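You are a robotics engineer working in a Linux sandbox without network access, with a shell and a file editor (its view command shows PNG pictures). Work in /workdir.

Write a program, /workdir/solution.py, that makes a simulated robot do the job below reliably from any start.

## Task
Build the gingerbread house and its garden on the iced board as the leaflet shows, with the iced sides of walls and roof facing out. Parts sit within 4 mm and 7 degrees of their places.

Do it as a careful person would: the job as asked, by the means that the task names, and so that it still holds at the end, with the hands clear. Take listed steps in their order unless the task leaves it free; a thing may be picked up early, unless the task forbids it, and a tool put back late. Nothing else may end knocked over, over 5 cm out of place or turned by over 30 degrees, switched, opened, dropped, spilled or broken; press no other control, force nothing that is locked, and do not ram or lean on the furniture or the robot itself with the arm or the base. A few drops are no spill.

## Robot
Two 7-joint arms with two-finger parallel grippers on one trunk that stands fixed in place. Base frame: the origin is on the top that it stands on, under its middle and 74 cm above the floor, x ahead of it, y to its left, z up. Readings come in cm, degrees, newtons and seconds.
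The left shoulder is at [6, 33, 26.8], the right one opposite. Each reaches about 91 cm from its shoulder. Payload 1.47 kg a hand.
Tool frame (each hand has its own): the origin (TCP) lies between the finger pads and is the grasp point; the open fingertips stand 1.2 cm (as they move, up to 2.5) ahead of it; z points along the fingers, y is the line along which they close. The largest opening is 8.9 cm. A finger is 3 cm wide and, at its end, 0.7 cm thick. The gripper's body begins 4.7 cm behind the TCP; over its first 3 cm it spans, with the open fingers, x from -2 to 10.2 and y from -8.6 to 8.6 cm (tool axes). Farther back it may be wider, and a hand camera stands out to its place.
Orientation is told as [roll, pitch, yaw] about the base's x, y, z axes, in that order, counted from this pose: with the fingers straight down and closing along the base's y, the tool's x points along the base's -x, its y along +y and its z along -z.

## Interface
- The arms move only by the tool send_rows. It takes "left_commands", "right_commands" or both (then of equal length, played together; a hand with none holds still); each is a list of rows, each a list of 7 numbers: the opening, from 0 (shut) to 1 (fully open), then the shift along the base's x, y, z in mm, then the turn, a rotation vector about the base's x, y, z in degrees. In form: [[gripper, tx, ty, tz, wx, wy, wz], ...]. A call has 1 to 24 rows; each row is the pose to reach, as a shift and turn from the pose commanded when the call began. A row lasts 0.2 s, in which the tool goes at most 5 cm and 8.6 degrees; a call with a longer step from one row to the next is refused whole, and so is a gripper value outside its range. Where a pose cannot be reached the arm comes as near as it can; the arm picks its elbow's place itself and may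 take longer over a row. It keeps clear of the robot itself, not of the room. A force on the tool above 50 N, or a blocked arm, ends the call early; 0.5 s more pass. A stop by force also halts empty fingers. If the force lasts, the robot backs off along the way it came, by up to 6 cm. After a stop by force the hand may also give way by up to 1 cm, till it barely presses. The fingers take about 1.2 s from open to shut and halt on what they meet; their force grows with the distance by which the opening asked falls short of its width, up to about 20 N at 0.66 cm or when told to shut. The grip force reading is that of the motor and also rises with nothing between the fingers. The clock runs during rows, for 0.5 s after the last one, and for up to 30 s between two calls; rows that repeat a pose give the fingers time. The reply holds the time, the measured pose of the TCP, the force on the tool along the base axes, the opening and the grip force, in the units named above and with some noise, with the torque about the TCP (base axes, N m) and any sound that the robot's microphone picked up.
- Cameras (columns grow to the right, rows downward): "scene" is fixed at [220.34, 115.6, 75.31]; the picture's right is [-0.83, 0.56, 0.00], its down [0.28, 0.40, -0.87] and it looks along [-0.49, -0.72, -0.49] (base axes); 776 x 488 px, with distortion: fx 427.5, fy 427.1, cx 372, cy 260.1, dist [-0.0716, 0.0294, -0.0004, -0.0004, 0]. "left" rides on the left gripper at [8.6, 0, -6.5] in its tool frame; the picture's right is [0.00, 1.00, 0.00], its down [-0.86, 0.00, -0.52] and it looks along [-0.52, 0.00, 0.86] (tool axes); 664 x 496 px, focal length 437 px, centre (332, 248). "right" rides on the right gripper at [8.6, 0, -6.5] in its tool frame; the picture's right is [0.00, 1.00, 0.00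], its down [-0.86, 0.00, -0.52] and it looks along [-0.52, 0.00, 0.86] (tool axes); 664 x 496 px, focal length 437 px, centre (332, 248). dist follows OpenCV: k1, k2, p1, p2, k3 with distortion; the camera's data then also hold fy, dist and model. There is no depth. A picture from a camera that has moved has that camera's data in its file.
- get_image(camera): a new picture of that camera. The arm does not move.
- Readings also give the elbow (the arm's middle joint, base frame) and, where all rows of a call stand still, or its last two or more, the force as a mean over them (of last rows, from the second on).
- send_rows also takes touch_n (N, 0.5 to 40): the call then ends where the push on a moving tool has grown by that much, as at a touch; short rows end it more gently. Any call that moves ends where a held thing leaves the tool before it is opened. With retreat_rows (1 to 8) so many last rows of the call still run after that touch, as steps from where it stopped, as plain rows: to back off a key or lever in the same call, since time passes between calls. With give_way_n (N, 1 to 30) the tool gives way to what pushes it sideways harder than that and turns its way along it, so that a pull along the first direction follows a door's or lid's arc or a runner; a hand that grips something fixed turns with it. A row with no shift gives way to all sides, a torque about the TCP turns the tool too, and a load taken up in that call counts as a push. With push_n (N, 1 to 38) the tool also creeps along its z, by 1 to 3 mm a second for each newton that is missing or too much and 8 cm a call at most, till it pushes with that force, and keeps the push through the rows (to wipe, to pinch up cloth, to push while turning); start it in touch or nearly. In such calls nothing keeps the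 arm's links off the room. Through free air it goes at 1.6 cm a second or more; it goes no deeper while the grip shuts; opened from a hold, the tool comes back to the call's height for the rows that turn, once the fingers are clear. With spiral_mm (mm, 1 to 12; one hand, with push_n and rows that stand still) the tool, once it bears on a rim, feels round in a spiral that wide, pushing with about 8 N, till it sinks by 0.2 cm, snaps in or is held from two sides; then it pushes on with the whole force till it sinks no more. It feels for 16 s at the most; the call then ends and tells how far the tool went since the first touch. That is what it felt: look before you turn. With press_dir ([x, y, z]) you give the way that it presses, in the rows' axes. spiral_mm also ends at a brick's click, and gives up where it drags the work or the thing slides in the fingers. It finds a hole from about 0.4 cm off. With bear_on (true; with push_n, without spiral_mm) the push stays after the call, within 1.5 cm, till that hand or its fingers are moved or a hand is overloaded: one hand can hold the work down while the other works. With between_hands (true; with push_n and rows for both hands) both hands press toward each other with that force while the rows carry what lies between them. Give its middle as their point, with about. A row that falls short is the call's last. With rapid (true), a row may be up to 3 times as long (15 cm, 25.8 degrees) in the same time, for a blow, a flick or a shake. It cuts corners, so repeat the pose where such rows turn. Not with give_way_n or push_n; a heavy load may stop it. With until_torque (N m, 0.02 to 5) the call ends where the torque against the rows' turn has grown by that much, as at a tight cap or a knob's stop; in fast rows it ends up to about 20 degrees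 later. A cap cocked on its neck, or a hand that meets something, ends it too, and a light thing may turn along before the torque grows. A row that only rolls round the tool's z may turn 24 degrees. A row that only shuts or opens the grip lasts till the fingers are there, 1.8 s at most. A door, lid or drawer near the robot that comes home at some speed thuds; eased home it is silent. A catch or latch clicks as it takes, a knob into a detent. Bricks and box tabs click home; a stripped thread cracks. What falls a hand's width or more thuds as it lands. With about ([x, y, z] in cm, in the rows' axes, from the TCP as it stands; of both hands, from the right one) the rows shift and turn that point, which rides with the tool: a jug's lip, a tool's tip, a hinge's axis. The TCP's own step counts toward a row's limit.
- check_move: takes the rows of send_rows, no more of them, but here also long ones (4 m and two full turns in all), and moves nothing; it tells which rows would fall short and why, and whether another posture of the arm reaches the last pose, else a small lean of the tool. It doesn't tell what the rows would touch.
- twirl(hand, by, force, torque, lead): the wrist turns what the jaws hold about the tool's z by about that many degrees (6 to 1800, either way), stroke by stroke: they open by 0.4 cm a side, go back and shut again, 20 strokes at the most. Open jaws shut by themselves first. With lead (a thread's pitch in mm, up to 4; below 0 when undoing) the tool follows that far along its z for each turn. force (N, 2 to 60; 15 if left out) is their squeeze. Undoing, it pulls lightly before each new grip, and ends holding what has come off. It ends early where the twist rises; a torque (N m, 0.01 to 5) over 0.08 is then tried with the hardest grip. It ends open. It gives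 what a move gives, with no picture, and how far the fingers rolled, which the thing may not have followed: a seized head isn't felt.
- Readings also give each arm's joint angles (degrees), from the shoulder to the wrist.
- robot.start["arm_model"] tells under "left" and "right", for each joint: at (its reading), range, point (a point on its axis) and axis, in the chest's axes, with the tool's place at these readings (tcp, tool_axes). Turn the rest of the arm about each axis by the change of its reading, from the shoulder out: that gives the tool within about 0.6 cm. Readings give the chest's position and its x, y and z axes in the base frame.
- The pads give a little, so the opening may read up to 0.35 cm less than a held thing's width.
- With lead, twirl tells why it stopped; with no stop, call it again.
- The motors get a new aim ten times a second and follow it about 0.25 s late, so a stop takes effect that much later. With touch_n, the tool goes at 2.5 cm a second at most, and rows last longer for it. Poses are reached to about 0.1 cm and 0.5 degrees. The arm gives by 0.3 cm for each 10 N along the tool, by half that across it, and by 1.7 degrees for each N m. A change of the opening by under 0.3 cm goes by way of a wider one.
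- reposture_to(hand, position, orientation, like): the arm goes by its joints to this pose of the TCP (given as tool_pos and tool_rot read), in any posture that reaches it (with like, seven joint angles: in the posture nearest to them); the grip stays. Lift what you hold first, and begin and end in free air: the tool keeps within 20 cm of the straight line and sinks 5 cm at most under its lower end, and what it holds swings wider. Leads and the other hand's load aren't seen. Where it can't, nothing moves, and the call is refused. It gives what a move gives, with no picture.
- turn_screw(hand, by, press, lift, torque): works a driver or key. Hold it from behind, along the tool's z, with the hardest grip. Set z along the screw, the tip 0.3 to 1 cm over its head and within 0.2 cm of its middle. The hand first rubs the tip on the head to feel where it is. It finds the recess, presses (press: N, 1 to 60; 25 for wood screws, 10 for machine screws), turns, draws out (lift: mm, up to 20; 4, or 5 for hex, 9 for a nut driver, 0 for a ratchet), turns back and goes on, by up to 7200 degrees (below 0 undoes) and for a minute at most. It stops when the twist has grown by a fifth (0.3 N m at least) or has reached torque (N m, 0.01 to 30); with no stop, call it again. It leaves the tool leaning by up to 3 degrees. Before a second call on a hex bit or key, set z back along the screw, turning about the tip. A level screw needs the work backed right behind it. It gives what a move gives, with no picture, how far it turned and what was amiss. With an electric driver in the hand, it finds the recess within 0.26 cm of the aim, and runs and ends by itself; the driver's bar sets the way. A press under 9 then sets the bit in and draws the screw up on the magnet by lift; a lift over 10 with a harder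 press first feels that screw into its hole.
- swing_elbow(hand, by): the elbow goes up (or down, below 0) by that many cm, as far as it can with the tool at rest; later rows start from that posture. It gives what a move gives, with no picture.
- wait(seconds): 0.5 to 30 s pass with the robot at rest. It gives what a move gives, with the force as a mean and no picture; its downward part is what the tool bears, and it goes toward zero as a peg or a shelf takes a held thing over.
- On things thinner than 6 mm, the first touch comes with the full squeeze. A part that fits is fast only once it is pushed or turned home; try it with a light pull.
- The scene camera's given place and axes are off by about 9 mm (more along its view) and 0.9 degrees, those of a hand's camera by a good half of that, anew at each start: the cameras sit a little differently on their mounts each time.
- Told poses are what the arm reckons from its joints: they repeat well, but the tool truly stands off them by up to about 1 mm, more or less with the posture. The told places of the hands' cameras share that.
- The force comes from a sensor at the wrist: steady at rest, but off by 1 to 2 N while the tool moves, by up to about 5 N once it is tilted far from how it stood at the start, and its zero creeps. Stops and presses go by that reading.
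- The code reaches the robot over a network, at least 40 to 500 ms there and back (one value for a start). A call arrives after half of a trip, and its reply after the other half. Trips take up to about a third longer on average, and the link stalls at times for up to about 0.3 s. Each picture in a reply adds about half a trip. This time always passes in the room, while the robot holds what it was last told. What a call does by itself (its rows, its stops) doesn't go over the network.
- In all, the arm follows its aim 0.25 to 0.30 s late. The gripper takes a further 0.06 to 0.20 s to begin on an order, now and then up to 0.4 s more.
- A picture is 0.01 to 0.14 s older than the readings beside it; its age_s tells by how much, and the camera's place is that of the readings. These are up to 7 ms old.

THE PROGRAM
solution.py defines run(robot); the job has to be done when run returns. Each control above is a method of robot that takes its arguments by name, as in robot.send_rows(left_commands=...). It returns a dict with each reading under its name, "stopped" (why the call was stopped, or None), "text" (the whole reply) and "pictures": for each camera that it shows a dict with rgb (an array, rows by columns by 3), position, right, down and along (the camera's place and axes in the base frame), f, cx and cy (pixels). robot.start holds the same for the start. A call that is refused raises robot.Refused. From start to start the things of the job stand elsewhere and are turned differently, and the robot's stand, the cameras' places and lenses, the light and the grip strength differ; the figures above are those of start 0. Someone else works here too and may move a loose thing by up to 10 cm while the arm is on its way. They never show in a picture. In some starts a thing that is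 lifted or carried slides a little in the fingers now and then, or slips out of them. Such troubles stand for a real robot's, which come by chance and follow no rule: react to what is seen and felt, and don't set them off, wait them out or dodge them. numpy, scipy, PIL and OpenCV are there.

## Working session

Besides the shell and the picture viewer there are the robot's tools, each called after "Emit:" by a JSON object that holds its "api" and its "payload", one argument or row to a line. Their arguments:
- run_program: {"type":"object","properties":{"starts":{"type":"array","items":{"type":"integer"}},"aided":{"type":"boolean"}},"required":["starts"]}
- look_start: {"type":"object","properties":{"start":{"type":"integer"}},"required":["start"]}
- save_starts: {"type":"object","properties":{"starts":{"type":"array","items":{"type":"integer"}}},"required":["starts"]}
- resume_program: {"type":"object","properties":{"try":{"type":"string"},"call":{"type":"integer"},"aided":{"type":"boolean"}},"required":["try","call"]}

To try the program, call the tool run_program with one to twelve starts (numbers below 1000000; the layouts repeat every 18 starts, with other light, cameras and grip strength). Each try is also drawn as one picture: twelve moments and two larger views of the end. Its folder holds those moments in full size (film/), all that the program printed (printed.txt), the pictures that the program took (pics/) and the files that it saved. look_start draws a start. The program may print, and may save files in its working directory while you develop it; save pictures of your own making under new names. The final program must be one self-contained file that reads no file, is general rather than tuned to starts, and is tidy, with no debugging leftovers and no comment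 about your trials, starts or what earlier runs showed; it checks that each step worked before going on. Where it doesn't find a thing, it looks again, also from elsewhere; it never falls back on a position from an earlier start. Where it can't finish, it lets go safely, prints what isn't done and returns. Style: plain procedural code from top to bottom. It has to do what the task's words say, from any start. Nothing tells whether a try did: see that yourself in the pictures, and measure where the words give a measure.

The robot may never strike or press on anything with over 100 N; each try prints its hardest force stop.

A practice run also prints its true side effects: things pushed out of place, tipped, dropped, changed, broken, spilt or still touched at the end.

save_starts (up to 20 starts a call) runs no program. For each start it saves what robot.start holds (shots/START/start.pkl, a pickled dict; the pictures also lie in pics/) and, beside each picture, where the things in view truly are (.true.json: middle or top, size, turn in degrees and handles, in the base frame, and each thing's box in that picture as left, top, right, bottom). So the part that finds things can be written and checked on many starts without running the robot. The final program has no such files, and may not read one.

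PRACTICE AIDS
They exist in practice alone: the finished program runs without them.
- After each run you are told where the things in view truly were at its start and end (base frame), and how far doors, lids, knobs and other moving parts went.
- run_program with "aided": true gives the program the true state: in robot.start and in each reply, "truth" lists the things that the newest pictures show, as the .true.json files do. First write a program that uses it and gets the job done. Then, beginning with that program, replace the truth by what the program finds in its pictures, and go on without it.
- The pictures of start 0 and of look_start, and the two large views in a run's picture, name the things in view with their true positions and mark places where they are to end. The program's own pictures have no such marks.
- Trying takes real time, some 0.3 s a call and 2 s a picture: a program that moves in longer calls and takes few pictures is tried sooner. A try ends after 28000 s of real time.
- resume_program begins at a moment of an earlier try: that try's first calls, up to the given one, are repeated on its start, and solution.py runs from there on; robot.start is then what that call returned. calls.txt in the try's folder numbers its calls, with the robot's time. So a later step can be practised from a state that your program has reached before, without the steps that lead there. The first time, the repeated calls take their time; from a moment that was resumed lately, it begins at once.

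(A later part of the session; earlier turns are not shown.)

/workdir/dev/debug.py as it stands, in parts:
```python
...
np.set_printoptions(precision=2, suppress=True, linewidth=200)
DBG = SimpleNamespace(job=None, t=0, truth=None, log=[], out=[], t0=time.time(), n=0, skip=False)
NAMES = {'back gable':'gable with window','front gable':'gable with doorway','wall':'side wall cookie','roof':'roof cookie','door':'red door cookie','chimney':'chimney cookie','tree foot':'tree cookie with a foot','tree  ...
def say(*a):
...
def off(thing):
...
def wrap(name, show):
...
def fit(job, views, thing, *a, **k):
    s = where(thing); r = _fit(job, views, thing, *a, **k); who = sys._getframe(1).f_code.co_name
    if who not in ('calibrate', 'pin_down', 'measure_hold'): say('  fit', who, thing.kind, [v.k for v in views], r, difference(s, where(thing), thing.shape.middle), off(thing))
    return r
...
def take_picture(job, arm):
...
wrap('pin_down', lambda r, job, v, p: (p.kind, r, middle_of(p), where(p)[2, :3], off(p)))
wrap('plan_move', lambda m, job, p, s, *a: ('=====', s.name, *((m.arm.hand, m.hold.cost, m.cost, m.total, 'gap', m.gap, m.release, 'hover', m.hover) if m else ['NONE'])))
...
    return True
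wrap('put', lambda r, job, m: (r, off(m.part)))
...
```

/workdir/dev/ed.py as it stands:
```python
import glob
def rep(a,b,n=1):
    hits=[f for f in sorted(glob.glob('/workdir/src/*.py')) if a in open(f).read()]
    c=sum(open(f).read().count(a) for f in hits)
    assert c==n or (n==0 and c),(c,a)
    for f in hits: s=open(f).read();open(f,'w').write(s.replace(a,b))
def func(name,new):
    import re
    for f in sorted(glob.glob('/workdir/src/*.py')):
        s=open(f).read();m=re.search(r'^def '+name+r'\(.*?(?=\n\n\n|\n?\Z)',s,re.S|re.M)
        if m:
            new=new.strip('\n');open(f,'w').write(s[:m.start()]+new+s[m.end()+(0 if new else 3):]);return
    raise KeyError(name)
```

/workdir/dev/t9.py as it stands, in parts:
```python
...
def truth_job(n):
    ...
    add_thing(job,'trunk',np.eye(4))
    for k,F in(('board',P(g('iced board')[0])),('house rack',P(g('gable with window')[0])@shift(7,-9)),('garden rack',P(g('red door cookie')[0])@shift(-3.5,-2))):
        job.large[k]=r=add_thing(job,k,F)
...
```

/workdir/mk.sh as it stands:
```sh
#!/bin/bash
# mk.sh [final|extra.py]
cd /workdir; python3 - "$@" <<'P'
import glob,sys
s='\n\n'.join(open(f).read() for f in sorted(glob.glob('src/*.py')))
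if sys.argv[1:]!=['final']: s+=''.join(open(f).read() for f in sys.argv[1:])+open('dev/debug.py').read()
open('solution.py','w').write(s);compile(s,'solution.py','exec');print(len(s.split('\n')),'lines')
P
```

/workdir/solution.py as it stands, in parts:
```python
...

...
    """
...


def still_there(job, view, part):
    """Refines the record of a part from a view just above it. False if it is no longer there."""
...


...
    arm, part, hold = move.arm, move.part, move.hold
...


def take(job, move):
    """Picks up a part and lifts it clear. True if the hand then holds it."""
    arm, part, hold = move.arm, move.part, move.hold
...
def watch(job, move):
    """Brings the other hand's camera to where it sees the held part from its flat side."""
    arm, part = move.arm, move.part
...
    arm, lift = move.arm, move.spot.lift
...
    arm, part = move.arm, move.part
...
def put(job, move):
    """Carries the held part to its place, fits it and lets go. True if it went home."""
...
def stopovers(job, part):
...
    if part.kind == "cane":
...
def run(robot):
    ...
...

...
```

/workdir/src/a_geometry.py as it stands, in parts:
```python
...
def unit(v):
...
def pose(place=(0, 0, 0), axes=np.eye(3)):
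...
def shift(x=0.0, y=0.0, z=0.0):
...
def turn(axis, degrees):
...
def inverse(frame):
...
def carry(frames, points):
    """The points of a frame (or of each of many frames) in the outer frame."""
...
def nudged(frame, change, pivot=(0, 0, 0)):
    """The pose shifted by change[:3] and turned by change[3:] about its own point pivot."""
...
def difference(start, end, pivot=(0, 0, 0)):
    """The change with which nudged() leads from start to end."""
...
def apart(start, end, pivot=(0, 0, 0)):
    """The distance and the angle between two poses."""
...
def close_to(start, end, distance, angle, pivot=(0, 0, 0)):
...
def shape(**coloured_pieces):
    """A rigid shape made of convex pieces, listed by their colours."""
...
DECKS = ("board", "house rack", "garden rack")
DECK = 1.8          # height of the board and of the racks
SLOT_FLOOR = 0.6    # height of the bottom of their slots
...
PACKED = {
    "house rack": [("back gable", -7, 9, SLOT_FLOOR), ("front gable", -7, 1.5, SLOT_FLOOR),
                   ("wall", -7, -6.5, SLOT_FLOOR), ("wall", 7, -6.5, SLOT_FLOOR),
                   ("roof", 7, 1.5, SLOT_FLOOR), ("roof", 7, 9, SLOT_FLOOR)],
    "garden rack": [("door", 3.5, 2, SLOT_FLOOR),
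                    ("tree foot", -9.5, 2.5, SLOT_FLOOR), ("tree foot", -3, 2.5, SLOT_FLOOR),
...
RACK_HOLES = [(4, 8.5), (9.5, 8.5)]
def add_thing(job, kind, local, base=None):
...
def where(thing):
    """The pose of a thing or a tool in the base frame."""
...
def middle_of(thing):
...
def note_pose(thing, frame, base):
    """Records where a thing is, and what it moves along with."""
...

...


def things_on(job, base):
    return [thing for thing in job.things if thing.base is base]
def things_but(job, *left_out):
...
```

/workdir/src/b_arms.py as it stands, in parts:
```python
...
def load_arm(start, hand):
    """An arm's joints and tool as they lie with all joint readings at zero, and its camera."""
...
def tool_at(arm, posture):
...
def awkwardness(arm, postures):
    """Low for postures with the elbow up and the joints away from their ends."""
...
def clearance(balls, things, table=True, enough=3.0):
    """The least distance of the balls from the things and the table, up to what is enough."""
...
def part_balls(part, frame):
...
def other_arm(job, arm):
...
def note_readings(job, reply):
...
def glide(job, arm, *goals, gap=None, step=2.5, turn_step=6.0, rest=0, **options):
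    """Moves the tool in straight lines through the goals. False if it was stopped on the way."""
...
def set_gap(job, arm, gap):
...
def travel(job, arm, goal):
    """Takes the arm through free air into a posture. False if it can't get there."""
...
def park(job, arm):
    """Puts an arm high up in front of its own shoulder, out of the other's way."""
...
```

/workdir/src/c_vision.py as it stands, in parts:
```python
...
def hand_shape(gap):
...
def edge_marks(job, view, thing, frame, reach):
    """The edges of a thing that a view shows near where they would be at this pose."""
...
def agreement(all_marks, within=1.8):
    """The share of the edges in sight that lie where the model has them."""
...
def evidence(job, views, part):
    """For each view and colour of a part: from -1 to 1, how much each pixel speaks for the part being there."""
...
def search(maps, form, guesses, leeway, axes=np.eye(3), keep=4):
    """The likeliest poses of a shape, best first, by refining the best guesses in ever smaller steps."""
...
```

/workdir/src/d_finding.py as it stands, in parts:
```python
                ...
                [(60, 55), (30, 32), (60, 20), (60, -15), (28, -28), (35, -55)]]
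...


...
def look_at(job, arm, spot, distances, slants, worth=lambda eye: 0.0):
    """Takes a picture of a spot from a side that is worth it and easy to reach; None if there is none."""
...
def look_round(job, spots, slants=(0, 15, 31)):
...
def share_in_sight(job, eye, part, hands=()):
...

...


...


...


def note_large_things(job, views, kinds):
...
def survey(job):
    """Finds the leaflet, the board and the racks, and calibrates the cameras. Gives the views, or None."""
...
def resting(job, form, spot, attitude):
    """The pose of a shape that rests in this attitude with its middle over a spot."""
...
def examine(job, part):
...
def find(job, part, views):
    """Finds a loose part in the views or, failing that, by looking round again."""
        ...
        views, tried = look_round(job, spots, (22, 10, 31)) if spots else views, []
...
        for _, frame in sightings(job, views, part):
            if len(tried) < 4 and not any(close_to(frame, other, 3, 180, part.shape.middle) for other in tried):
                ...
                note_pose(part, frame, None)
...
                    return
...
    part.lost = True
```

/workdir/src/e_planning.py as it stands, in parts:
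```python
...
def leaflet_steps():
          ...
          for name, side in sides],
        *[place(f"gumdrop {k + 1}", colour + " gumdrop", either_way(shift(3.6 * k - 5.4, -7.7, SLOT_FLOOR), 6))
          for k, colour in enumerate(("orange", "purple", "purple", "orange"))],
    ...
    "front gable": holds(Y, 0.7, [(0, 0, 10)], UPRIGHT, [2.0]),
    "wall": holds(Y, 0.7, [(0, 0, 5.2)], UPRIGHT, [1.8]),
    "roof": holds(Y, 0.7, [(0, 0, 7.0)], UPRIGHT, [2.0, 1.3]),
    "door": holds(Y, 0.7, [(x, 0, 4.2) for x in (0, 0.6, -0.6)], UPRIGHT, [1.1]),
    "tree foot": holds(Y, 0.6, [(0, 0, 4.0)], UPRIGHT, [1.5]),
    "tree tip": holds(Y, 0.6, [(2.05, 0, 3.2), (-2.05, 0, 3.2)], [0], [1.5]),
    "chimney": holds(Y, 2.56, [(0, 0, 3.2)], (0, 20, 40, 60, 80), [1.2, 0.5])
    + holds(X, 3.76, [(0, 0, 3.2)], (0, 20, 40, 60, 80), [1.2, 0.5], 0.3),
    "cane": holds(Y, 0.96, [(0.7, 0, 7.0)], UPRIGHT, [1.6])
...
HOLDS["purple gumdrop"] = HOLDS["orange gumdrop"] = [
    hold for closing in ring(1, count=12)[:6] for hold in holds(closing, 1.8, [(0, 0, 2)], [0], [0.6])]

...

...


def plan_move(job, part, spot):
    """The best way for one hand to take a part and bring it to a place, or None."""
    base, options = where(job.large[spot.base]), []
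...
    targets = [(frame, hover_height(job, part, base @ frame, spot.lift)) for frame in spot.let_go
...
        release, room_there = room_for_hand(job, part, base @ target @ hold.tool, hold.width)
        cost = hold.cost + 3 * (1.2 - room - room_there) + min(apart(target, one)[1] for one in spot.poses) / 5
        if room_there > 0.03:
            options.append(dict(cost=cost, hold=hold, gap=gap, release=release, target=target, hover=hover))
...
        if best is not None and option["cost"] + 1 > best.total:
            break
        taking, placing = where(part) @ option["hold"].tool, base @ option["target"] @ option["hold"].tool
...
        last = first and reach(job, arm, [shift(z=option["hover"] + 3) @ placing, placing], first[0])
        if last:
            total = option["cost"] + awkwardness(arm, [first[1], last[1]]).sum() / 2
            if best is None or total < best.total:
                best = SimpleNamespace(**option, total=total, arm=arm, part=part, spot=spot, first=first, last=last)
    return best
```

```bash
cd /workdir
cat > src/f_handling.py <<'E'
# ---------------------------------------------------------------- taking a part

def in_hand(part):
    return hasattr(part.base, "hand")


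def steady_squeeze(job, arm):
    readings = [arm.squeeze]
    for _ in range(2):
        note_readings(job, job.robot.wait(seconds=0.5))
        readings.append(arm.squeeze)
    return np.mean(readings)


def holding(job, arm):
    return arm.squeeze > 1.0 or steady_squeeze(job, arm) > 0.5


def grip(job, arm, width, open_gap):
    """Closes the fingers just enough to hold a part. True if they hold it.

    On a thin part the gripper may give its full squeeze, which breaks a cookie, unless the opening
    asked is barely less than the part. Where the fingers stop varies, so this takes several goes.
    """
    if width < 0.65:
        goes = zip(np.linspace(0.01, 0.025, 30), np.linspace(1.9, 0.4, 30).clip(1.1))
    elif width < 1.3:
        goes = zip(np.linspace(0.06, 0.09, 8), np.linspace(2.2, 1.3, 8))
    else:
        goes = zip((0.18, 0.22, 0.26), (2.5, 2.5, 1.5))
    for k, (short_by, enough) in enumerate(goes):
        set_gap(job, arm, width - short_by)
        if enough - 0.6 < arm.squeeze < 10 and enough < steady_squeeze(job, arm) < 10:
            return abs(arm.gap - width) < 0.25
        set_gap(job, arm, max(open_gap - 0.07 * (k % 5), width + 0.5))
    return False


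def still_there(job, view, part):
    """Refines the record of a part from a view just above it. False if it is no longer there."""
    if part.base is not None:
        fit_deck(job, [view], part.base)
    if in_slot(part):
        return agreement([edge_marks(job, view, part, where(part), 7)], 6) > 0.45
    before = where(part)
    agreeing = fit(job, [view], part, (0.3, 0.3, 0.005, 0.02, 0.02, 5), (12, 8, 5, 3))
    return agreeing > 0.45 and close_to(before, where(part), 0.5, 8 if "gumdrop" not in part.kind else 180)


def reach_round(job, move):
    """Brings the open fingers down round a part, looking on the way that it is still there."""
    arm, part, hold = move.arm, move.part, move.hold
    glide(job, arm, backed_off(where(part) @ hold.tool, 6), gap=move.gap + 2, rest=1)
    if not still_there(job, take_picture(job, arm), part):
        return False
    tool = where(part) @ hold.tool
    glide(job, arm, backed_off(tool, 5), gap=move.gap, rest=1)
    if glide(job, arm, backed_off(tool, 0.6), step=0.35, touch_n=4):
        glide(job, arm, tool, step=0.12, touch_n=3)
    if not close_to(where(arm), tool, 0.25, 2):
        return False
    return in_slot(part) or agreement([edge_marks(job, take_picture(job, arm), part, where(part), 9)], 7) > 0.35


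def take(job, move):
    """Picks up a part and lifts it clear. True if the hand then holds it."""
    arm, part, hold = move.arm, move.part, move.hold
    park(job, other_arm(job, arm))
    if not travel(job, arm, move.first[0]):
        return False
    if not (reach_round(job, move) and grip(job, arm, hold.width, move.gap)):
        set_gap(job, arm, max(arm.asked_gap, move.gap))
        glide(job, arm, tool_at(arm, move.first[0]))
        part.lost = True
        return False
    planned, pads = inverse(hold.tool), hold.tool[:3, 3]
    offset = difference(planned, inverse(where(arm)) @ where(part), pads)
    part.base, part.local, part.place = arm, nudged(planned, offset * (1, 0, 1, 0, 1, 0), pads), None
    arm.held_width = hold.width
    glide(job, arm, *(shift(z=height) @ where(arm) for height in (0.7, 1.5, 6)), step=1.2)
    return True


# ---------------------------------------------------------------- placing a part

IN_HAND_LEEWAY = np.array([0.4, 0.02, 0.4, 0.05, 6, 0.05])
FEELING_ROUND = [[(0, 0)], [(0, 0), (0, 0.08), (0, -0.08)], [(0, 0), (0.08, 0), (-0.08, 0)],
                 [(0.07, 0.07), (-0.07, -0.07)], [(0.07, -0.07), (-0.07, 0.07)], [(0, 0.16), (0, -0.16)],
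                 [(0.16, 0), (-0.16, 0)]]


def watch(job, move):
    """Brings the other hand's camera to where it sees the held part from its flat side."""
    arm, part = move.arm, move.part
    hand = SimpleNamespace(shape=hand_shape(round(arm.gap, 1)), base=arm, local=np.eye(4))

    def worth(eye):
        return 8 * share_in_sight(job, eye, part, [hand]) + 8 * min(abs(eye[:3, 2] @ where(arm)[:3, 1]), 0.6)

    arm.bound_for = move.last
    view = look_at(job, other_arm(job, arm), middle_of(part) - 3 * Z, (30, 38, 48), (55, 45, 65), worth)
    arm.bound_for = []
    return view


def measure_hold(job, views, part):
    """Finds how a part sits in the fingers, in which it may have slid or turned."""
    axes, known = where(part.base)[:3, :3], where(part)
    slid = search(evidence(job, views, part), part.shape, [known], 2 * IN_HAND_LEEWAY * (1, 0, 1, 0, 1, 0), axes)[0][1]
    results = []
    for start, bonus in ((known, 0.05), (slid, 0.0)):
        note_pose(part, start, part.base)
        results.append((fit(job, views, part, IN_HAND_LEEWAY, (10, 6, 4, 3), axes=axes) + bonus, part.local))
    agreeing, part.local = max(results, key=lambda result: result[0])
    return agreeing


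def aim(job, move, views):
    """Measures the place and how the part sits in the fingers. Gives the tool's pose at the place."""
    base = job.large[move.spot.base]
    fit_deck(job, views[:1], base)
    for view in views[1:]:
        align(job, view, base)
    measure_hold(job, views, move.part)
    return where(base) @ move.target @ inverse(move.part.local)


def push_home(job, move, tool, offsets):
    """Lowers the part into its place, trying each offset while it meets the rim. True if the hand got down."""
    arm, lift = move.arm, move.spot.lift
    across = unit(where(arm)[:3, 1] * (1, 1, 0))
    for along, aside in offsets:
        aimed = pose(along * np.cross(across, Z) + aside * across) @ tool
        glide(job, arm, shift(z=lift + 0.3) @ aimed, step=0.3, touch_n=4)
        for force in (1.2, 2.0, 3.0):
            glide(job, arm, shift(z=-0.15) @ aimed, step=0.1, touch_n=force)
            if not 0.2 < where(arm)[2, 3] - tool[2, 3] < lift - 0.35:
                break
        if where(arm)[2, 3] - tool[2, 3] < 0.3 or not holding(job, arm):
            return True
        glide(job, arm, shift(z=tool[2, 3] + lift + 0.4 - where(arm)[2, 3]) @ where(arm))
    return False


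def insert(job, move, cameras, tool):
    """Fits the held part into its place, looking again after each miss. True once it is seen to be in."""
    arm, part = move.arm, move.part
    glide(job, arm, shift(z=move.hover) @ tool)
    for offsets in FEELING_ROUND:
        glide(job, arm, shift(z=move.spot.lift + 0.6) @ tool, step=0.4, touch_n=3)
        if not holding(job, arm):
            return False
        tool = aim(job, move, [take_picture(job, one) for one in cameras])
        if push_home(job, move, tool, offsets) and holding(job, arm):
            tool = aim(job, move, [take_picture(job, one) for one in cameras])
            if where(arm)[2, 3] - tool[2, 3] < 0.6:
                return True
            glide(job, arm, shift(z=tool[2, 3] + move.spot.lift + 0.6 - where(arm)[2, 3]) @ where(arm))
    return False


def put(job, move):
    """Carries the held part to its place, fits it and lets go. True if it went home."""
    arm, part, watcher = move.arm, move.part, other_arm(job, move.arm)
    home = False
    if holding(job, arm) and travel(job, arm, move.last[0]) and holding(job, arm):
        views = [view for view in (watch(job, move), take_picture(job, arm))[::-1] if view is not None]
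        home = insert(job, move, [view.arm for view in views], aim(job, move, views))
        if home:
            set_gap(job, arm, move.release)
            part.base = job.large[move.spot.base]
            part.local = min(move.spot.poses, key=lambda frame: sum(apart(frame, move.target)))
            glide(job, arm, backed_off(where(arm), 2.5), step=0.3)
            glide(job, arm, backed_off(where(arm), 5))
            move.views = [take_picture(job, view.arm) for view in views]
        else:
            glide(job, arm, shift(z=tool_at(arm, move.last[0])[2, 3] - where(arm)[2, 3]) @ where(arm), step=1.2)
    if not home and not holding(job, arm):
        note_pose(part, resting(job, part.shape, middle_of(part), turn(X, 90)), None)
        part.lost = True
    park(job, watcher)
    return home
E
cat > src/g_job.py <<'E'
# ---------------------------------------------------------------- the job

def stopovers(job, part):
    """Places in the racks where a part can stand upright for a new grip."""
    if part.kind == "cane":
        poses = [frame for x, y in RACK_HOLES for frame in either_way(shift(x, y, SLOT_FLOOR), 8)]
        return [place("rack", part.kind, poses, base="garden rack")]
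    spots = [(rack, spot) for rack, parts in PACKED.items() for kind, *spot in parts if kind == part.kind]
    spots = spots or [("garden rack", (10, 1, DECK)), ("house rack", (0, -2.5, DECK))]
    return [place("rack", part.kind, either_way(pose(spot), 8 if spot[2] == DECK else 2), DECK - spot[2], base=rack)
            for rack, spot in spots]


def plan_stopover(job, part):
    return next(filter(None, (plan_move(job, part, stopover) for stopover in stopovers(job, part))), None)


def carry_out(job, move):
    return (in_hand(move.part) or take(job, move)) and put(job, move)


def at_place(job, part, spot):
    """Whether the record of a part lies within the task's limits of a place."""
    local = inverse(where(job.board)) @ where(part)
    if "gumdrop" in part.kind:
        return close_to(local, spot.poses[0], 0.4, 180, part.shape.middle) and local[2, 2] > np.cos(np.radians(7))
    return any(close_to(local, frame, 0.4, 7, part.shape.middle) for frame in spot.poses)


def sits_right(job, part, spot, views):
    """Checks in the views that a part sits at its place; in doubt, it takes a closer look."""
    nominal = part.local
    for view in views:
        align(job, view, job.board)
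    right = fit(job, views, part, (0.1, 0.1, 0.1, 1.5, 1.5, 2)) > 0.4 and at_place(job, part, spot)
    if not right:
        part.local = nominal
        part.lost = not examine(job, part)
        right = not part.lost and at_place(job, part, spot)
    if right:
        part.local, part.place = nominal, spot
    else:
        note_pose(part, where(part), None)
        part.place = None
    return right


def next_move(job, spot, regrip):
    """The next move toward filling a place: straight there, or first to where the grip can be changed."""
    parts = [part for part in job.things if part.kind == spot.kind and part.place is None]
    for part in parts:
        if part.lost:
            find(job, part, look_round(job, [middle_of(part)[:2]]))
    parts = [part for part in parts if in_hand(part)] or sorted((p for p in parts if not p.lost), key=in_slot)
    for part in [] if regrip else parts:
        move = plan_move(job, part, spot)
        if move is not None:
            return move
    return next(filter(None, (plan_stopover(job, part) for part in parts)), None)


def fill(job, spot):
    """Does one step of the leaflet. True once the part is seen to sit at its place."""
    regrip = False
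    for _ in range(8):
        move = next_move(job, spot, regrip)
        regrip = False
        if move is not None and carry_out(job, move):
            if move.spot is spot and sits_right(job, move.part, spot, move.views):
                return True
        elif move is not None:
            regrip = in_hand(move.part) and move.spot is spot
    return False


def clear_board(job):
    """Takes stray parts off the board."""
    for part in [thing for thing in job.things if thing.kind in ("chimney", "cane")]:
        for _ in range(3):
            if part.lost:
                find(job, part, look_round(job, [middle_of(part)[:2]]))
            corners = carry(inverse(where(job.board)) @ where(part), part.shape.corners)
            if not in_hand(part) and not (np.abs(corners[:, :2]) < (12.5, 9.5)).all(1).any():
                break
            move = plan_stopover(job, part)
            if move is not None:
                carry_out(job, move)


def build(job, steps):
    views = survey(job)
    if views is None:
        return
    for kind in ("chimney", "cane", "cane"):
        find(job, add_thing(job, kind, NOWHERE), views)
    clear_board(job)
    for spot in steps:
        if not fill(job, spot):
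            return


def run(robot):
    job = SimpleNamespace(robot=robot, arms=[load_arm(robot.start, hand) for hand in ("left", "right")],
                          things=[], large={})
    note_readings(job, robot.start)
    add_thing(job, "trunk", np.eye(4))
    steps = leaflet_steps()
    build(job, steps)
    for arm in job.arms:
        park(job, arm)
    left = [spot.name for spot in steps if not any(thing.place is spot for thing in job.things)]
    print("Not done: " + ", ".join(left) if left else "The house and its garden are built.")
E
python3 - <<'P'
exec(open('/workdir/dev/ed.py').read())
func('rack_riders','''
def in_slot(part):
    """Whether a flat part stands in a slot of a rack or of the board, which fixes its pose there."""
    return getattr(part.base, "kind", None) in DECKS and part.shape.high[1] < 0.4


def fit_deck(job, views, deck):
    riders = [part for part in things_on(job, deck) if in_slot(part) and deck.kind in PACKED]
    return fit(job, views, deck, (0.3, 0.3, 0.08, 0.05, 0.05, 0.7), riders=riders)


def align(job, view, deck):
    """Corrects where a view was taken from, so that it agrees with the record of the board or of a rack."""
    known = deck.local
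    fit_deck(job, [view], deck)
    view.eye, deck.local = known @ inverse(deck.local) @ view.eye, known
''')
rep("FLAT_LEEWAY = (0.3, 0.3, 0.08, 0.05, 0.05, 0.7)\n","NOWHERE = shift(40, 30, -50)    # the record of a part that has not been found\n")
rep('''        note_pose(part, shift(z=-50), None)
        for _, frame''','''        note_pose(part, NOWHERE, None)
        for _, frame''')
rep('''                if examine(job, part):
                    return True
    note_pose(part, shift(z=-50), None)
    return False''','''                part.lost = not examine(job, part)
                if not part.lost:
                    return
    note_pose(part, NOWHERE, None)
    part.lost = True
''')
rep("either_way(shift(3.6 * k - 5.4, -7.7, 1.0), 6), 0.8)","either_way(shift(3.6 * k - 5.4, -7.7, SLOT_FLOOR), 6))")
rep('''holds(Y, 0.6, [(0, 0, 4.2)], UPRIGHT, [1.3]),''','''holds(Y, 0.6, [(0, 0, 4.0)], UPRIGHT, [1.5]),''')
rep('''holds(Y, 0.6, [(0, 0, 5.2)], [0], [0.25]),''','''holds(Y, 0.6, [(2.05, 0, 3.2), (-2.05, 0, 3.2)], [0], [1.5]),''')
rep('holds(Y, 2.6, [(0, 0, 3.2)]','holds(Y, 2.56, [(0, 0, 3.2)]');rep('holds(X, 3.8, [(0, 0, 3.2)]','holds(X, 3.76, [(0, 0, 3.2)]')
rep('[(0, 0, 2)], [0], [0.7])','[(0, 0, 2)], [0], [0.6])')
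rep('''holds(Y, 0.7, [(0, 0, 5.4)], UPRIGHT, [1.3])''','''holds(Y, 0.7, [(0, 0, 5.2)], UPRIGHT, [1.8])''')
rep('''holds(Y, 0.7, [(0, 0, 7.0)], UPRIGHT, [1.3])''','''holds(Y, 0.7, [(0, 0, 7.0)], UPRIGHT, [2.0, 1.3])''')
func('plan_move','''
def ways_to_take(job, part):
    """The holds that a part offers where it is, each with the fingers' opening and the room round them."""
    if in_hand(part):
        return [(SimpleNamespace(tool=inverse(part.local), width=part.base.held_width, cost=0.0), None, 0.6)]
    ways = [(hold, *room_for_hand(job, part, where(part) @ hold.tool, hold.width))
            for hold in HOLDS[part.kind] if (where(part) @ hold.tool)[2, 2] < -0.3]
    return [way for way in ways if way[2] > 0.03]


def plan_move(job, part, spot):
    """The best way for one hand to take a part and bring it to a place, or None."""
    base, options = where(job.large[spot.base]), []
    strays = [thing for thing in things_but(job, part) if thing.kind in HOLDS and thing.place is None]
    targets = [(frame, hover_height(job, part, base @ frame, spot.lift)) for frame in spot.let_go
               if clearance(part_balls(part, base @ frame), strays, table=False) > 0.2]
    for (hold, gap, room), (target, hover) in product(ways_to_take(job, part), targets):
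        release, room_there = room_for_hand(job, part, base @ target @ hold.tool, hold.width)
        cost = hold.cost + 3 * (1.2 - room - room_there) + min(apart(target, one)[1] for one in spot.poses) / 5
        if room_there > 0.03:
            options.append(dict(cost=cost, hold=hold, gap=gap, release=release, target=target, hover=hover))
    best, arms = None, [part.base] if in_hand(part) else job.arms
    for option, arm in product(sorted(options, key=lambda option: option["cost"]), arms):
        if best is not None and option["cost"] + 1 > best.total:
            break
        taking, placing = where(part) @ option["hold"].tool, base @ option["target"] @ option["hold"].tool
        first = [arm.posture] * 2 if in_hand(part) else reach(job, arm, [backed_off(taking, 6), taking], arm.posture)
        last = first and reach(job, arm, [shift(z=option["hover"] + 3) @ placing, placing], first[0])
        if last:
            total = option["cost"] + awkwardness(arm, [first[1], last[1]]).sum() / 2
            if best is None or total < best.total:
                best = SimpleNamespace(**option, total=total, arm=arm, part=part, spot=spot, first=first, last=last)
    return best
''')
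func('in_hand','')
rep('''def things_on(job, base):''','''def in_hand(part):
    return hasattr(part.base, "hand")


def things_on(job, base):''')
s=open('/workdir/dev/debug.py').read()
s=s.replace("wrap('push_home', lambda r, job, m, tool: (r, difference(tool, where(m.arm)),  off(m.part)))","""wrap('push_home', lambda r, job, m, tool, o: (r, difference(tool, where(m.arm))[:3],  off(m.part)))
wrap('sits_right', lambda r, job, p, s, v: (r, off(p)))
wrap('still_there', lambda r, job, v, p: None if r else (r, off(p)))
wrap('reach_round', lambda r, job, m: None if r else (r, off(m.part)))
wrap('find', lambda r, job, p, v: (p.kind, 'LOST') if p.lost else None)
_grip = grip
def grip(job, arm, *a):
    n = DBG.n; r = _grip(job, arm, *a); say('  grip', r, 'calls', DBG.n - n, arm.gap, arm.asked_gap, arm.squeeze); return r
_mh = measure_hold
def measure_hold(job, views, part):
    s = part.local; r = _mh(job, views, part); say('  hold', [v.k for v in views], r, difference(s, part.local)[[0, 2, 4]], off(part)); return r
_fill = fill
def fill(job, spot):
    if DBG.skip and spot.kind in ('roof', 'chimney'): return True
    r = _fill(job, spot); say('FILL', spot.name, r)
    if not r: print('FAILED', spot.name); DBG.skip = True
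    return True""").replace("n=0)","n=0, skip=False)").replace("('calibrate', 'pin_down')","('calibrate', 'pin_down', 'measure_hold')")
s=s.replace("wrap('take', lambda r, job, m: (r, 'gap', m.arm.gap, m.arm.asked_gap, m.arm.squeeze, off(m.part)))","wrap('take', lambda r, job, m: (r, m.arm.squeeze, off(m.part)))")
open('/workdir/dev/debug.py','w').write(s)
P
./mk.sh; cat dev/t9.py
```

```text
1752 lines
exec(open('dev/off.py').read())
import json,re
def truth_job(n):
    d=pickle.load(open(f'shots/{n}/start.pkl','rb'));job=mkjob(d);job.large={}
    L=open('v/summ.txt').read().split('== ')[n+1].split('\n')[1:]
    T=[]
    for l in L:
        m=re.match(r'\s*(.*?) (\[.*?\]) \[.*?\] (\S+) (\S+) (\[.*?\])',l)
        if m: T.append((m[1],np.array(eval(m[2])),float(m[3]),float(m[4]),eval(m[5])))
    g=lambda name:[t for t in T if t[0]==name]
    P=lambda t:pose(t[1]*(1,1,0))@turn(Z,t[2])
    add_thing(job,'trunk',np.eye(4))
    for k,F in(('board',P(g('iced board')[0])),('house rack',P(g('gable with window')[0])@shift(7,-9)),('garden rack',P(g('red door cookie')[0])@shift(-3.5,-2))):
        job.large[k]=r=add_thing(job,k,F)
        for part,*s in PACKED.get(k,[]): add_thing(job,part,pose(s),r)
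    job.board=job.large['board'];add_thing(job,'clutter',where(job.large['house rack']))
    job.large['leaflet']=add_thing(job,'leaflet',pose(job.board.local[:3,3])@turn(Z,135 if n==8 else 90)@shift(0,18))
    for k,name in(('chimney','chimney cookie'),('cane','candy cane')):
        for t in g(name):
            att=turn(Z,t[2])@(np.eye(4) if t[3]<10 else turn(Y,90) if k=='chimney' and 3<t[4][1]<4 else turn(X,90))
            add_thing(job,k,resting(job,SHAPES[k],t[1],att))
    return job
if __name__=='__main__':
  for n in map(int,sys.argv[1:]):
    job=truth_job(n);out=[];t0=time.time()
    for s in leaflet_steps():
        part=[p for p in job.things if p.kind==s.kind and p.place is None][0]
        t=time.time();m=plan_move(job,part,s)
        out.append(f"{s.kind[:2]+s.kind[-3:]}:"+(f"{m.arm.hand[0]}{m.hold.cost:.1f}/{m.cost:.1f}/{m.total:.1f}" if m else 'NONE'))
        note_pose(part,where(job.board)@s.poses[0],job.board);part.place=s
    print(n,round(time.time()-t0),' '.join(out))
```

```bash
cd /workdir && python3 dev/t9.py 1 4 5 9 12 && python3 -m pyflakes solution.py 2>/dev/null | head; grep -n "rack_riders\|FLAT_LEEWAY" src/*.py
```

```text
1 6 bable:r0.0/0.0/1.0 waall:r0.0/0.0/1.2 waall:r0.0/0.0/0.9 frble:r0.0/0.0/0.7 dooor:l1.0/1.0/2.0 rooof:l1.0/1.2/2.2 rooof:l0.0/3.6/4.4 chney:l0.5/0.5/1.5 troot:l0.0/0.0/0.7 troot:l0.0/0.0/0.8 trtip:l0.0/1.5/2.5 trtip:l0.5/2.0/2.8 caane:NONE caane:NONE orrop:l0.0/1.1/1.6 purop:l0.0/1.2/2.1 purop:l0.0/1.2/2.1 orrop:l0.0/1.1/1.7
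4 6 bable:r0.5/0.5/1.7 waall:r0.0/0.0/0.8 waall:r0.0/0.0/0.9 frble:r0.5/0.5/1.4 dooor:l1.0/1.0/1.9 rooof:r0.0/0.2/1.0 rooof:r0.5/4.1/5.2 chney:l0.3/0.3/1.0 troot:r0.0/0.0/0.9 troot:l0.0/0.0/0.8 trtip:r0.0/1.5/2.2 trtip:l0.0/1.5/2.4 caane:NONE caane:NONE orrop:l0.0/1.1/2.0 purop:l0.0/1.2/2.1 purop:l0.0/1.2/2.2 orrop:l0.0/1.1/1.8
5 6 bable:r0.0/0.0/1.0 waall:r0.0/0.0/0.9 waall:r0.0/0.0/1.0 frble:r0.0/0.0/0.9 dooor:l1.0/1.0/1.8 rooof:r0.5/0.7/1.6 rooof:l0.0/3.6/4.9 chney:l0.0/0.0/0.9 troot:l0.5/0.5/1.5 troot:l0.0/0.0/0.8 trtip:r0.0/1.5/2.3 trtip:l0.0/1.5/2.6 caane:NONE caane:NONE orrop:l0.0/1.1/2.2 purop:l0.0/1.2/2.1 purop:l0.0/1.2/2.1 orrop:l0.0/1.1/1.8
9 7 bable:r0.5/0.5/1.7 waall:r0.5/0.5/1.1 waall:r0.0/0.0/0.7 frble:r0.5/0.5/1.3 dooor:l1.0/1.0/1.7 rooof:r0.0/0.2/1.2 rooof:l0.5/4.1/5.1 chney:l0.5/0.5/1.8 troot:l0.0/0.0/0.7 troot:l0.0/0.0/0.8 trtip:r0.0/1.5/2.5 trtip:l0.5/2.0/2.8 caane:NONE caane:NONE orrop:l0.0/1.1/3.0 purop:l0.0/1.2/2.3 purop:l0.0/1.2/2.1 orrop:l0.0/1.1/1.8
12 10 bable:l1.0/1.0/4.1 waall:NONE waall:NONE frble:NONE dooor:l1.0/1.0/1.8 rooof:l1.0/1.2/2.8 rooof:l0.5/4.1/5.3 chney:l1.0/1.0/2.5 troot:l0.5/0.5/1.5 troot:l0.0/0.0/0.7 trtip:l0.0/1.5/2.8 trtip:l0.0/1.5/2.6 caane:NONE caane:NONE orrop:l0.0/1.1/2.1 purop:l0.0/1.2/2.1 purop:l0.0/1.2/2.1 orrop:l0.0/1.1/1.8
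```

Emit:
{"api": "run_program", "payload": {
  "starts": [1,4,5,9,12,13],
  "aided": true
}}

```text
start 1: the program ran to its end; ended at 3028 s after 1970 calls; force stops 0; side effects: gh roof0 broken; picture: runs/018_start1/film.png
truly, at the start (base frame, cm): iced board middle [43.0, 2.0, 0.9], turned 90.0 degrees; gable with doorway middle [42.0, -34.9, 6.2], turned 85.0 degrees; gable with window middle [34.5, -34.2, 6.2], turned 85.0 degrees; red door cookie middle [45.0, 34.5, 3.2], turned 90.0 degrees; chimney cookie middle [44.9, 47.7, 2.1], turned 137.0 degrees; side wall cookie middle [49.9, -35.6, 3.8], turned 85.0 degrees; roof cookie middle [43.3, -20.9, 4.4], turned 85.0 degrees; tree cookie with a foot middle [44.5, 21.5, 3.6], turned 90.0 degrees; tree cookie with a tip middle [38.5, 21.5, 3.8], turned 90.0 degrees; candy cane middle [30.1, 43.3, 0.5], turned -156.0 degrees; side wall cookie middle [51.3, -21.7, 3.8], turned 85.0 degrees; roof cookie middle [35.8, -20.2, 4.4], turned 85.0 degrees; tree cookie with a foot middle [44.5, 28.0, 3.6], turned 90.0 degrees; tree cookie with a tip middle [38.5, 28.0, 3.8], turned 90.0 degrees; candy cane middle [48.8, 54.8, 0.5], turned -89.0 degrees; gumdrop middle [53.5, 28.0, 3.3], turned 90.0 degrees
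truly, at the end (base frame, cm): iced board middle [43.0, 2.0, 0.9], turned 90.0 degrees; gable with doorway middle [43.7, 2.0, 6.2], turned 90.0 degrees; gable with window middle [35.4, 2.1, 6.2], turned -90.0 degrees; red door cookie middle [45.8, 3.8, 3.2], turned 0.0 degrees; chimney cookie middle [44.9, 47.7, 2.1], turned 137.0 degrees; roof cookie middle [954.9, -507.3, -6071.6], turned 0.0 degrees; tree cookie with a foot middle [47.5, -7.5, 3.6], turned 90.0 degrees; tree cookie with a tip middle [47.5, -7.4, 5.0], turned 0.0 degrees; candy cane middle [39.7, 35.2, 4.6], turned 1.0 degrees; side wall cookie middle [39.5, 6.6, 3.8], turned 180.0 degrees; roof cookie middle [39.6, -1.3, 9.5], turned 0.0 degrees; tree cookie with a foot middle [47.5, 11.5, 3.6], turned 90.0 degrees; tree cookie with a tip middle [47.5, 11.5, 5.0], turned 0.0 degrees; candy cane middle [48.8, 55.3, 0.5], turned -91.0 degrees; gumdrop middle [50.9, -3.5, 2.1], turned 97.0 degrees; gumdrop middle [50.8, 0.2, 2.1], turned -90.0 degrees
FAILED right roof
FAILED left candy cane
FAILED right candy cane
Not done: right roof, chimney, left candy cane, right candy cane
[1970 3028s/4154 p605] END

start 4: the program ran to its end; ended at 1675 s after 1048 calls; force stops 0; side effects: none; picture: runs/018_start4/film.png
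truly, at the start (base frame, cm): iced board middle [45.7, -6.3, 0.9], turned 91.0 degrees; gable with doorway middle [44.7, -42.4, 6.2], turned 91.0 degrees; gable with window middle [37.2, -42.5, 6.2], turned 91.0 degrees; red door cookie middle [45.0, 29.5, 3.2], turned 90.0 degrees; chimney cookie middle [61.5, 20.8, 2.1], turned -110.0 degrees; side wall cookie middle [52.7, -42.2, 3.8], turned 91.0 degrees; roof cookie middle [44.4, -28.4, 4.4], turned 91.0 degrees; tree cookie with a foot middle [44.5, 16.5, 3.6], turned 90.0 degrees; tree cookie with a tip middle [38.5, 16.5, 3.8], turned 90.0 degrees; candy cane middle [27.6, 46.4, 0.5], turned 27.0 degrees; side wall cookie middle [52.4, -28.2, 3.8], turned 91.0 degrees; roof cookie middle [36.9, -28.5, 4.4], turned 91.0 degrees; tree cookie with a foot middle [44.5, 23.0, 3.6], turned 90.0 degrees; tree cookie with a tip middle [38.5, 23.0, 3.8], turned 90.0 degrees; candy cane middle [31.6, 23.1, 0.5], turned 166.0 degrees; gumdrop middle [53.5, 23.0, 3.3], turned 90.0 degrees
truly, at the end (base frame, cm): iced board middle [45.7, -6.3, 0.9], turned 91.0 degrees; gable with doorway middle [46.4, -6.3, 6.2], turned 91.0 degrees; gable with window middle [38.1, -6.4, 6.2], turned -89.0 degrees; red door cookie middle [48.5, -4.4, 3.2], turned 1.0 degrees; chimney cookie middle [42.4, -6.4, 13.6], turned 91.0 degrees; side wall cookie middle [42.3, -11.0, 3.8], turned 1.0 degrees; roof cookie middle [42.3, -9.7, 9.5], turned 1.0 degrees; tree cookie with a foot middle [50.4, -15.8, 3.6], turned 91.0 degrees; tree cookie with a tip middle [50.4, -15.7, 5.0], turned 1.0 degrees; side wall cookie middle [42.2, -1.7, 3.8], turned -179.0 degrees; roof cookie middle [42.3, -3.0, 9.5], turned -179.0 degrees;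 tree cookie with a foot middle [50.1, 3.3, 3.6], turned 91.0 degrees; tree cookie with a tip middle [50.1, 3.2, 5.0], turned 1.0 degrees; candy cane middle [39.7, 35.4, 4.6], turned 0.0 degrees; gumdrop middle [53.6, -11.6, 2.1], turned 29.0 degrees; gumdrop middle [53.6, -8.0, 2.1], turned 93.0 degrees
FAILED right candy cane
Not done: right candy cane
[1048 1675s/2503 p338] END

start 5: the program ran to its end; ended at 1171 s after 787 calls; force stops 0; side effects: none; picture: runs/018_start5/film.png
truly, at the start (base frame, cm): iced board middle [40.5, -3.1, 0.9], turned 90.0 degrees; gable with doorway middle [44.1, -40.2, 6.2], turned 87.0 degrees; gable with window middle [36.6, -39.8, 6.2], turned 87.0 degrees; red door cookie middle [45.0, 29.5, 3.2], turned 90.0 degrees; chimney cookie middle [42.6, 45.7, 2.1], turned -32.0 degrees; side wall cookie middle [52.1, -40.7, 3.8], turned 87.0 degrees; roof cookie middle [44.9, -26.3, 4.4], turned 87.0 degrees; tree cookie with a foot middle [44.5, 16.5, 3.6], turned 90.0 degrees; tree cookie with a tip middle [38.5, 16.5, 3.8], turned 90.0 degrees; candy cane middle [19.6, 34.8, 0.5], turned -42.0 degrees; side wall cookie middle [52.9, -26.7, 3.8], turned 87.0 degrees; roof cookie middle [37.4, -25.8, 4.4], turned 87.0 degrees; tree cookie with a foot middle [44.5, 23.0, 3.6], turned 90.0 degrees; tree cookie with a tip middle [38.5, 23.0, 3.8], turned 90.0 degrees; candy cane middle [61.2, 13.3, 0.5], turned 145.0 degrees; gumdrop middle [53.5, 23.0, 3.3], turned 90.0 degrees
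truly, at the end (base frame, cm): iced board middle [40.5, -3.1, 0.9], turned 90.0 degrees; gable with doorway middle [41.2, -3.1, 6.2], turned 90.0 degrees; gable with window middle [32.9, -3.1, 6.2], turned -90.0 degrees; red door cookie middle [43.4, -1.3, 3.2], turned 0.0 degrees; chimney cookie middle [37.1, -3.1, 13.6], turned -90.0 degrees; roof cookie middle [37.1, -6.4, 9.5], turned 0.0 degrees; tree cookie with a foot middle [45.0, -12.7, 3.6], turned 90.0 degrees; tree cookie with a tip middle [45.0, -12.7, 5.0], turned 0.0 degrees; candy cane middle [19.6, 34.8, 0.5], turned -42.0 degrees; side wall cookie middle [37.1, 1.6, 3.8], turned 180.0 degrees; roof cookie middle [37.2, 0.2, 9.5], turned 180.0 degrees; tree cookie with a foot middle [45.1, 6.3, 3.6], turned 90.0 degrees; tree cookie with a tip middle [45.1, 6.3, 5.0], turned 0.0 degrees; gumdrop middle [48.3, -8.5, 2.1], turned 91.0 degrees; gumdrop middle [48.3, -4.9, 2.1], turned 88.0 degrees; gumdrop middle [48.3, -1.3, 2.1], turned -151.0 degrees
FAILED right candy cane
Not done: right candy cane
[787 1171s/1734 p213] END

start 9: the program ran to its end; ended at 1366 s after 773 calls; force stops 0; side effects: none; picture: runs/018_start9/film.png
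truly, at the start (base frame, cm): iced board middle [43.5, 0.4, 0.9], turned 91.0 degrees; gable with doorway middle [44.9, -42.2, 6.2], turned 99.0 degrees; gable with window middle [37.5, -43.4, 6.2], turned 99.0 degrees; red door cookie middle [44.7, 35.4, 3.2], turned 93.0 degrees; chimney cookie middle [43.0, 47.7, 2.1], turned -62.0 degrees; side wall cookie middle [52.8, -40.9, 3.8], turned 99.0 degrees; roof cookie middle [42.7, -28.4, 4.4], turned 99.0 degrees; tree cookie with a foot middle [44.8, 22.4, 3.6], turned 93.0 degrees; tree cookie with a tip middle [38.8, 22.1, 3.8], turned 93.0 degrees; candy cane middle [58.0, 11.9, 0.5], turned 170.0 degrees; side wall cookie middle [50.5, -27.1, 3.8], turned 99.0 degrees; roof cookie middle [35.3, -29.6, 4.4], turned 99.0 degrees; tree cookie with a foot middle [44.5, 28.9, 3.6], turned 93.0 degrees; tree cookie with a tip middle [38.5, 28.6, 3.8], turned 93.0 degrees; candy cane middle [22.6, 30.1, 0.5], turned -62.0 degrees; gumdrop middle [53.5, 29.3, 3.3], turned 93.0 degrees
truly, at the end (base frame, cm): iced board middle [43.5, 0.4, 0.9], turned 91.0 degrees; gable with doorway middle [44.2, 0.4, 6.2], turned 91.0 degrees; gable with window middle [35.9, 0.3, 6.2], turned -89.0 degrees; red door cookie middle [46.4, 2.2, 3.2], turned 1.0 degrees; chimney cookie middle [40.2, 0.3, 13.6], turned -89.0 degrees; roof cookie middle [40.1, -3.0, 9.5], turned 1.0 degrees; tree cookie with a foot middle [48.1, -9.1, 3.6], turned 91.0 degrees; tree cookie with a tip middle [48.1, -9.1, 5.0], turned 1.0 degrees; candy cane middle [29.5, -9.9, 0.5], turned 167.0 degrees; side wall cookie middle [40.0, 5.0, 3.8], turned -179.0 degrees; roof cookie middle [39.9, 3.7, 9.5], turned -179.0 degrees; tree cookie with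 a foot middle [47.9, 9.9, 3.6], turned 91.0 degrees; tree cookie with a tip middle [47.9, 9.9, 5.0], turned 1.0 degrees; candy cane middle [22.6, 30.1, 0.5], turned -62.0 degrees; gumdrop middle [51.4, -5.0, 2.1], turned 93.0 degrees; gumdrop middle [51.3, -1.4, 2.1], turned -85.0 degrees
FAILED left candy cane
FAILED right candy cane
Not done: left candy cane, right candy cane
[773 1366s/2053 p212] END

start 12: the program ran to its end; ended at 1552 s after 1126 calls; force stops 0; side effects: none; picture: runs/018_start12/film.png
truly, at the start (base frame, cm): iced board middle [42.1, -6.2, 0.9], turned 97.0 degrees; gable with doorway middle [41.3, -44.1, 6.2], turned 81.0 degrees; gable with window middle [33.9, -42.9, 6.2], turned 81.0 degrees; red door cookie middle [45.0, 29.5, 3.2], turned 90.0 degrees; chimney cookie middle [17.2, 42.2, 2.1], turned 23.0 degrees; side wall cookie middle [49.2, -45.3, 3.8], turned 81.0 degrees; roof cookie middle [43.4, -30.2, 4.4], turned 81.0 degrees; tree cookie with a foot middle [44.5, 16.5, 3.6], turned 90.0 degrees; tree cookie with a tip middle [38.5, 16.5, 3.8], turned 90.0 degrees; candy cane middle [29.8, 38.5, 0.5], turned 78.0 degrees; side wall cookie middle [51.3, -31.5, 3.8], turned 81.0 degrees; roof cookie middle [36.0, -29.1, 4.4], turned 81.0 degrees; tree cookie with a foot middle [44.5, 23.0, 3.6], turned 90.0 degrees; tree cookie with a tip middle [38.5, 23.0, 3.8], turned 90.0 degrees; candy cane middle [25.2, 43.9, 0.5], turned 48.0 degrees; gumdrop middle [53.5, 23.0, 3.3], turned 90.0 degrees
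truly, at the end (base frame, cm): iced board middle [42.1, -6.2, 0.9], turned 97.0 degrees; gable with doorway middle [42.5, -6.1, 6.2], turned 97.0 degrees; gable with window middle [34.5, -7.0, 6.2], turned -84.0 degrees; red door cookie middle [44.8, -4.0, 3.2], turned 7.0 degrees; chimney cookie middle [38.8, -6.5, 13.6], turned -83.0 degrees; roof cookie middle [39.2, -9.8, 9.5], turned 7.0 degrees; tree cookie with a foot middle [47.7, -15.1, 3.6], turned 97.0 degrees; tree cookie with a tip middle [47.7, -15.1, 5.0], turned 7.0 degrees; candy cane middle [34.8, 4.9, 1.4], turned 27.0 degrees; side wall cookie middle [38.1, -2.0, 3.8], turned -173.0 degrees; roof cookie middle [38.3, -3.2, 9.5], turned -173.0 degrees; tree cookie with a foot middle [45.5, 3.8, 3.6], turned 97.0 degrees; tree cookie with a tip middle [45.6, 3.8, 5.0], turned 7.0 degrees; gumdrop middle [50.6, -10.6, 2.1], turned 96.0 degrees; gumdrop middle [50.1, -7.1, 2.1], turned 97.0 degrees; gumdrop middle [49.7, -3.5, 2.1], turned -140.0 degrees
FAILED right candy cane
Not done: right candy cane
[1126 1552s/2414 p287] END

start 13: the program ran to its end; ended at 1268 s after 733 calls; force stops 0; side effects: gh roof0 broken; picture: runs/018_start13/film.png
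truly, at the start (base frame, cm): iced board middle [46.3, -4.9, 0.9], turned 6.0 degrees; gable with doorway middle [41.3, -41.0, 6.2], turned 77.0 degrees; gable with window middle [34.0, -39.3, 6.2], turned 77.0 degrees; red door cookie middle [43.4, 31.1, 3.2], turned 89.0 degrees; chimney cookie middle [62.5, 17.8, 2.1], turned -100.0 degrees; side wall cookie middle [49.0, -42.9, 3.8], turned 77.0 degrees; roof cookie middle [44.5, -27.4, 4.4], turned 77.0 degrees; tree cookie with a foot middle [42.7, 18.1, 3.6], turned 89.0 degrees; tree cookie with a tip middle [36.7, 18.2, 3.8], turned 89.0 degrees; candy cane middle [31.5, 24.0, 0.5], turned 173.0 degrees; side wall cookie middle [52.3, -29.3, 3.8], turned 77.0 degrees; roof cookie middle [37.2, -25.7, 4.4], turned 77.0 degrees; tree cookie with a foot middle [42.8, 24.6, 3.6], turned 89.0 degrees; tree cookie with a tip middle [36.8, 24.7, 3.8], turned 89.0 degrees; candy cane middle [62.3, 28.3, 0.5], turned 1.0 degrees; gumdrop middle [51.8, 24.5, 3.3], turned 89.0 degrees
truly, at the end (base frame, cm): iced board middle [46.3, -4.9, 0.9], turned 6.0 degrees; gable with doorway middle [46.3, -5.2, 6.2], turned 6.0 degrees; gable with window middle [45.4, 3.2, 6.2], turned -174.0 degrees; red door cookie middle [48.3, -7.6, 3.2], turned -84.0 degrees; roof cookie middle [957.8, -514.9, -6071.6], turned -84.0 degrees; tree cookie with a foot middle [37.2, -10.3, 3.6], turned -174.0 degrees; tree cookie with a tip middle [37.2, -10.3, 5.0], turned -84.0 degrees; side wall cookie middle [50.5, -1.0, 3.8], turned 96.0 degrees; roof cookie middle [49.2, -0.6, 9.5], turned 96.0 degrees; tree cookie with a foot middle [56.1, -8.5, 3.6], turned -174.0 degrees; tree cookie with a tip middle [56.1, -8.5, 5.0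], turned 96.0 degrees; candy cane middle [62.3, 28.3, 0.5], turned 1.0 degrees; gumdrop middle [45.2, -12.9, 2.1], turned -170.0 degrees; gumdrop middle [48.9, -12.6, 2.1], turned 125.0 degrees; gumdrop middle [52.4, -12.2, 2.1], turned 66.0 degrees; shipping label middle [35.5, -62.0, 7.5], turned 90.0 degrees
FAILED left candy cane
FAILED right candy cane
Not done: left candy cane, right candy cane
[733 1268s/1942 p207] END
```

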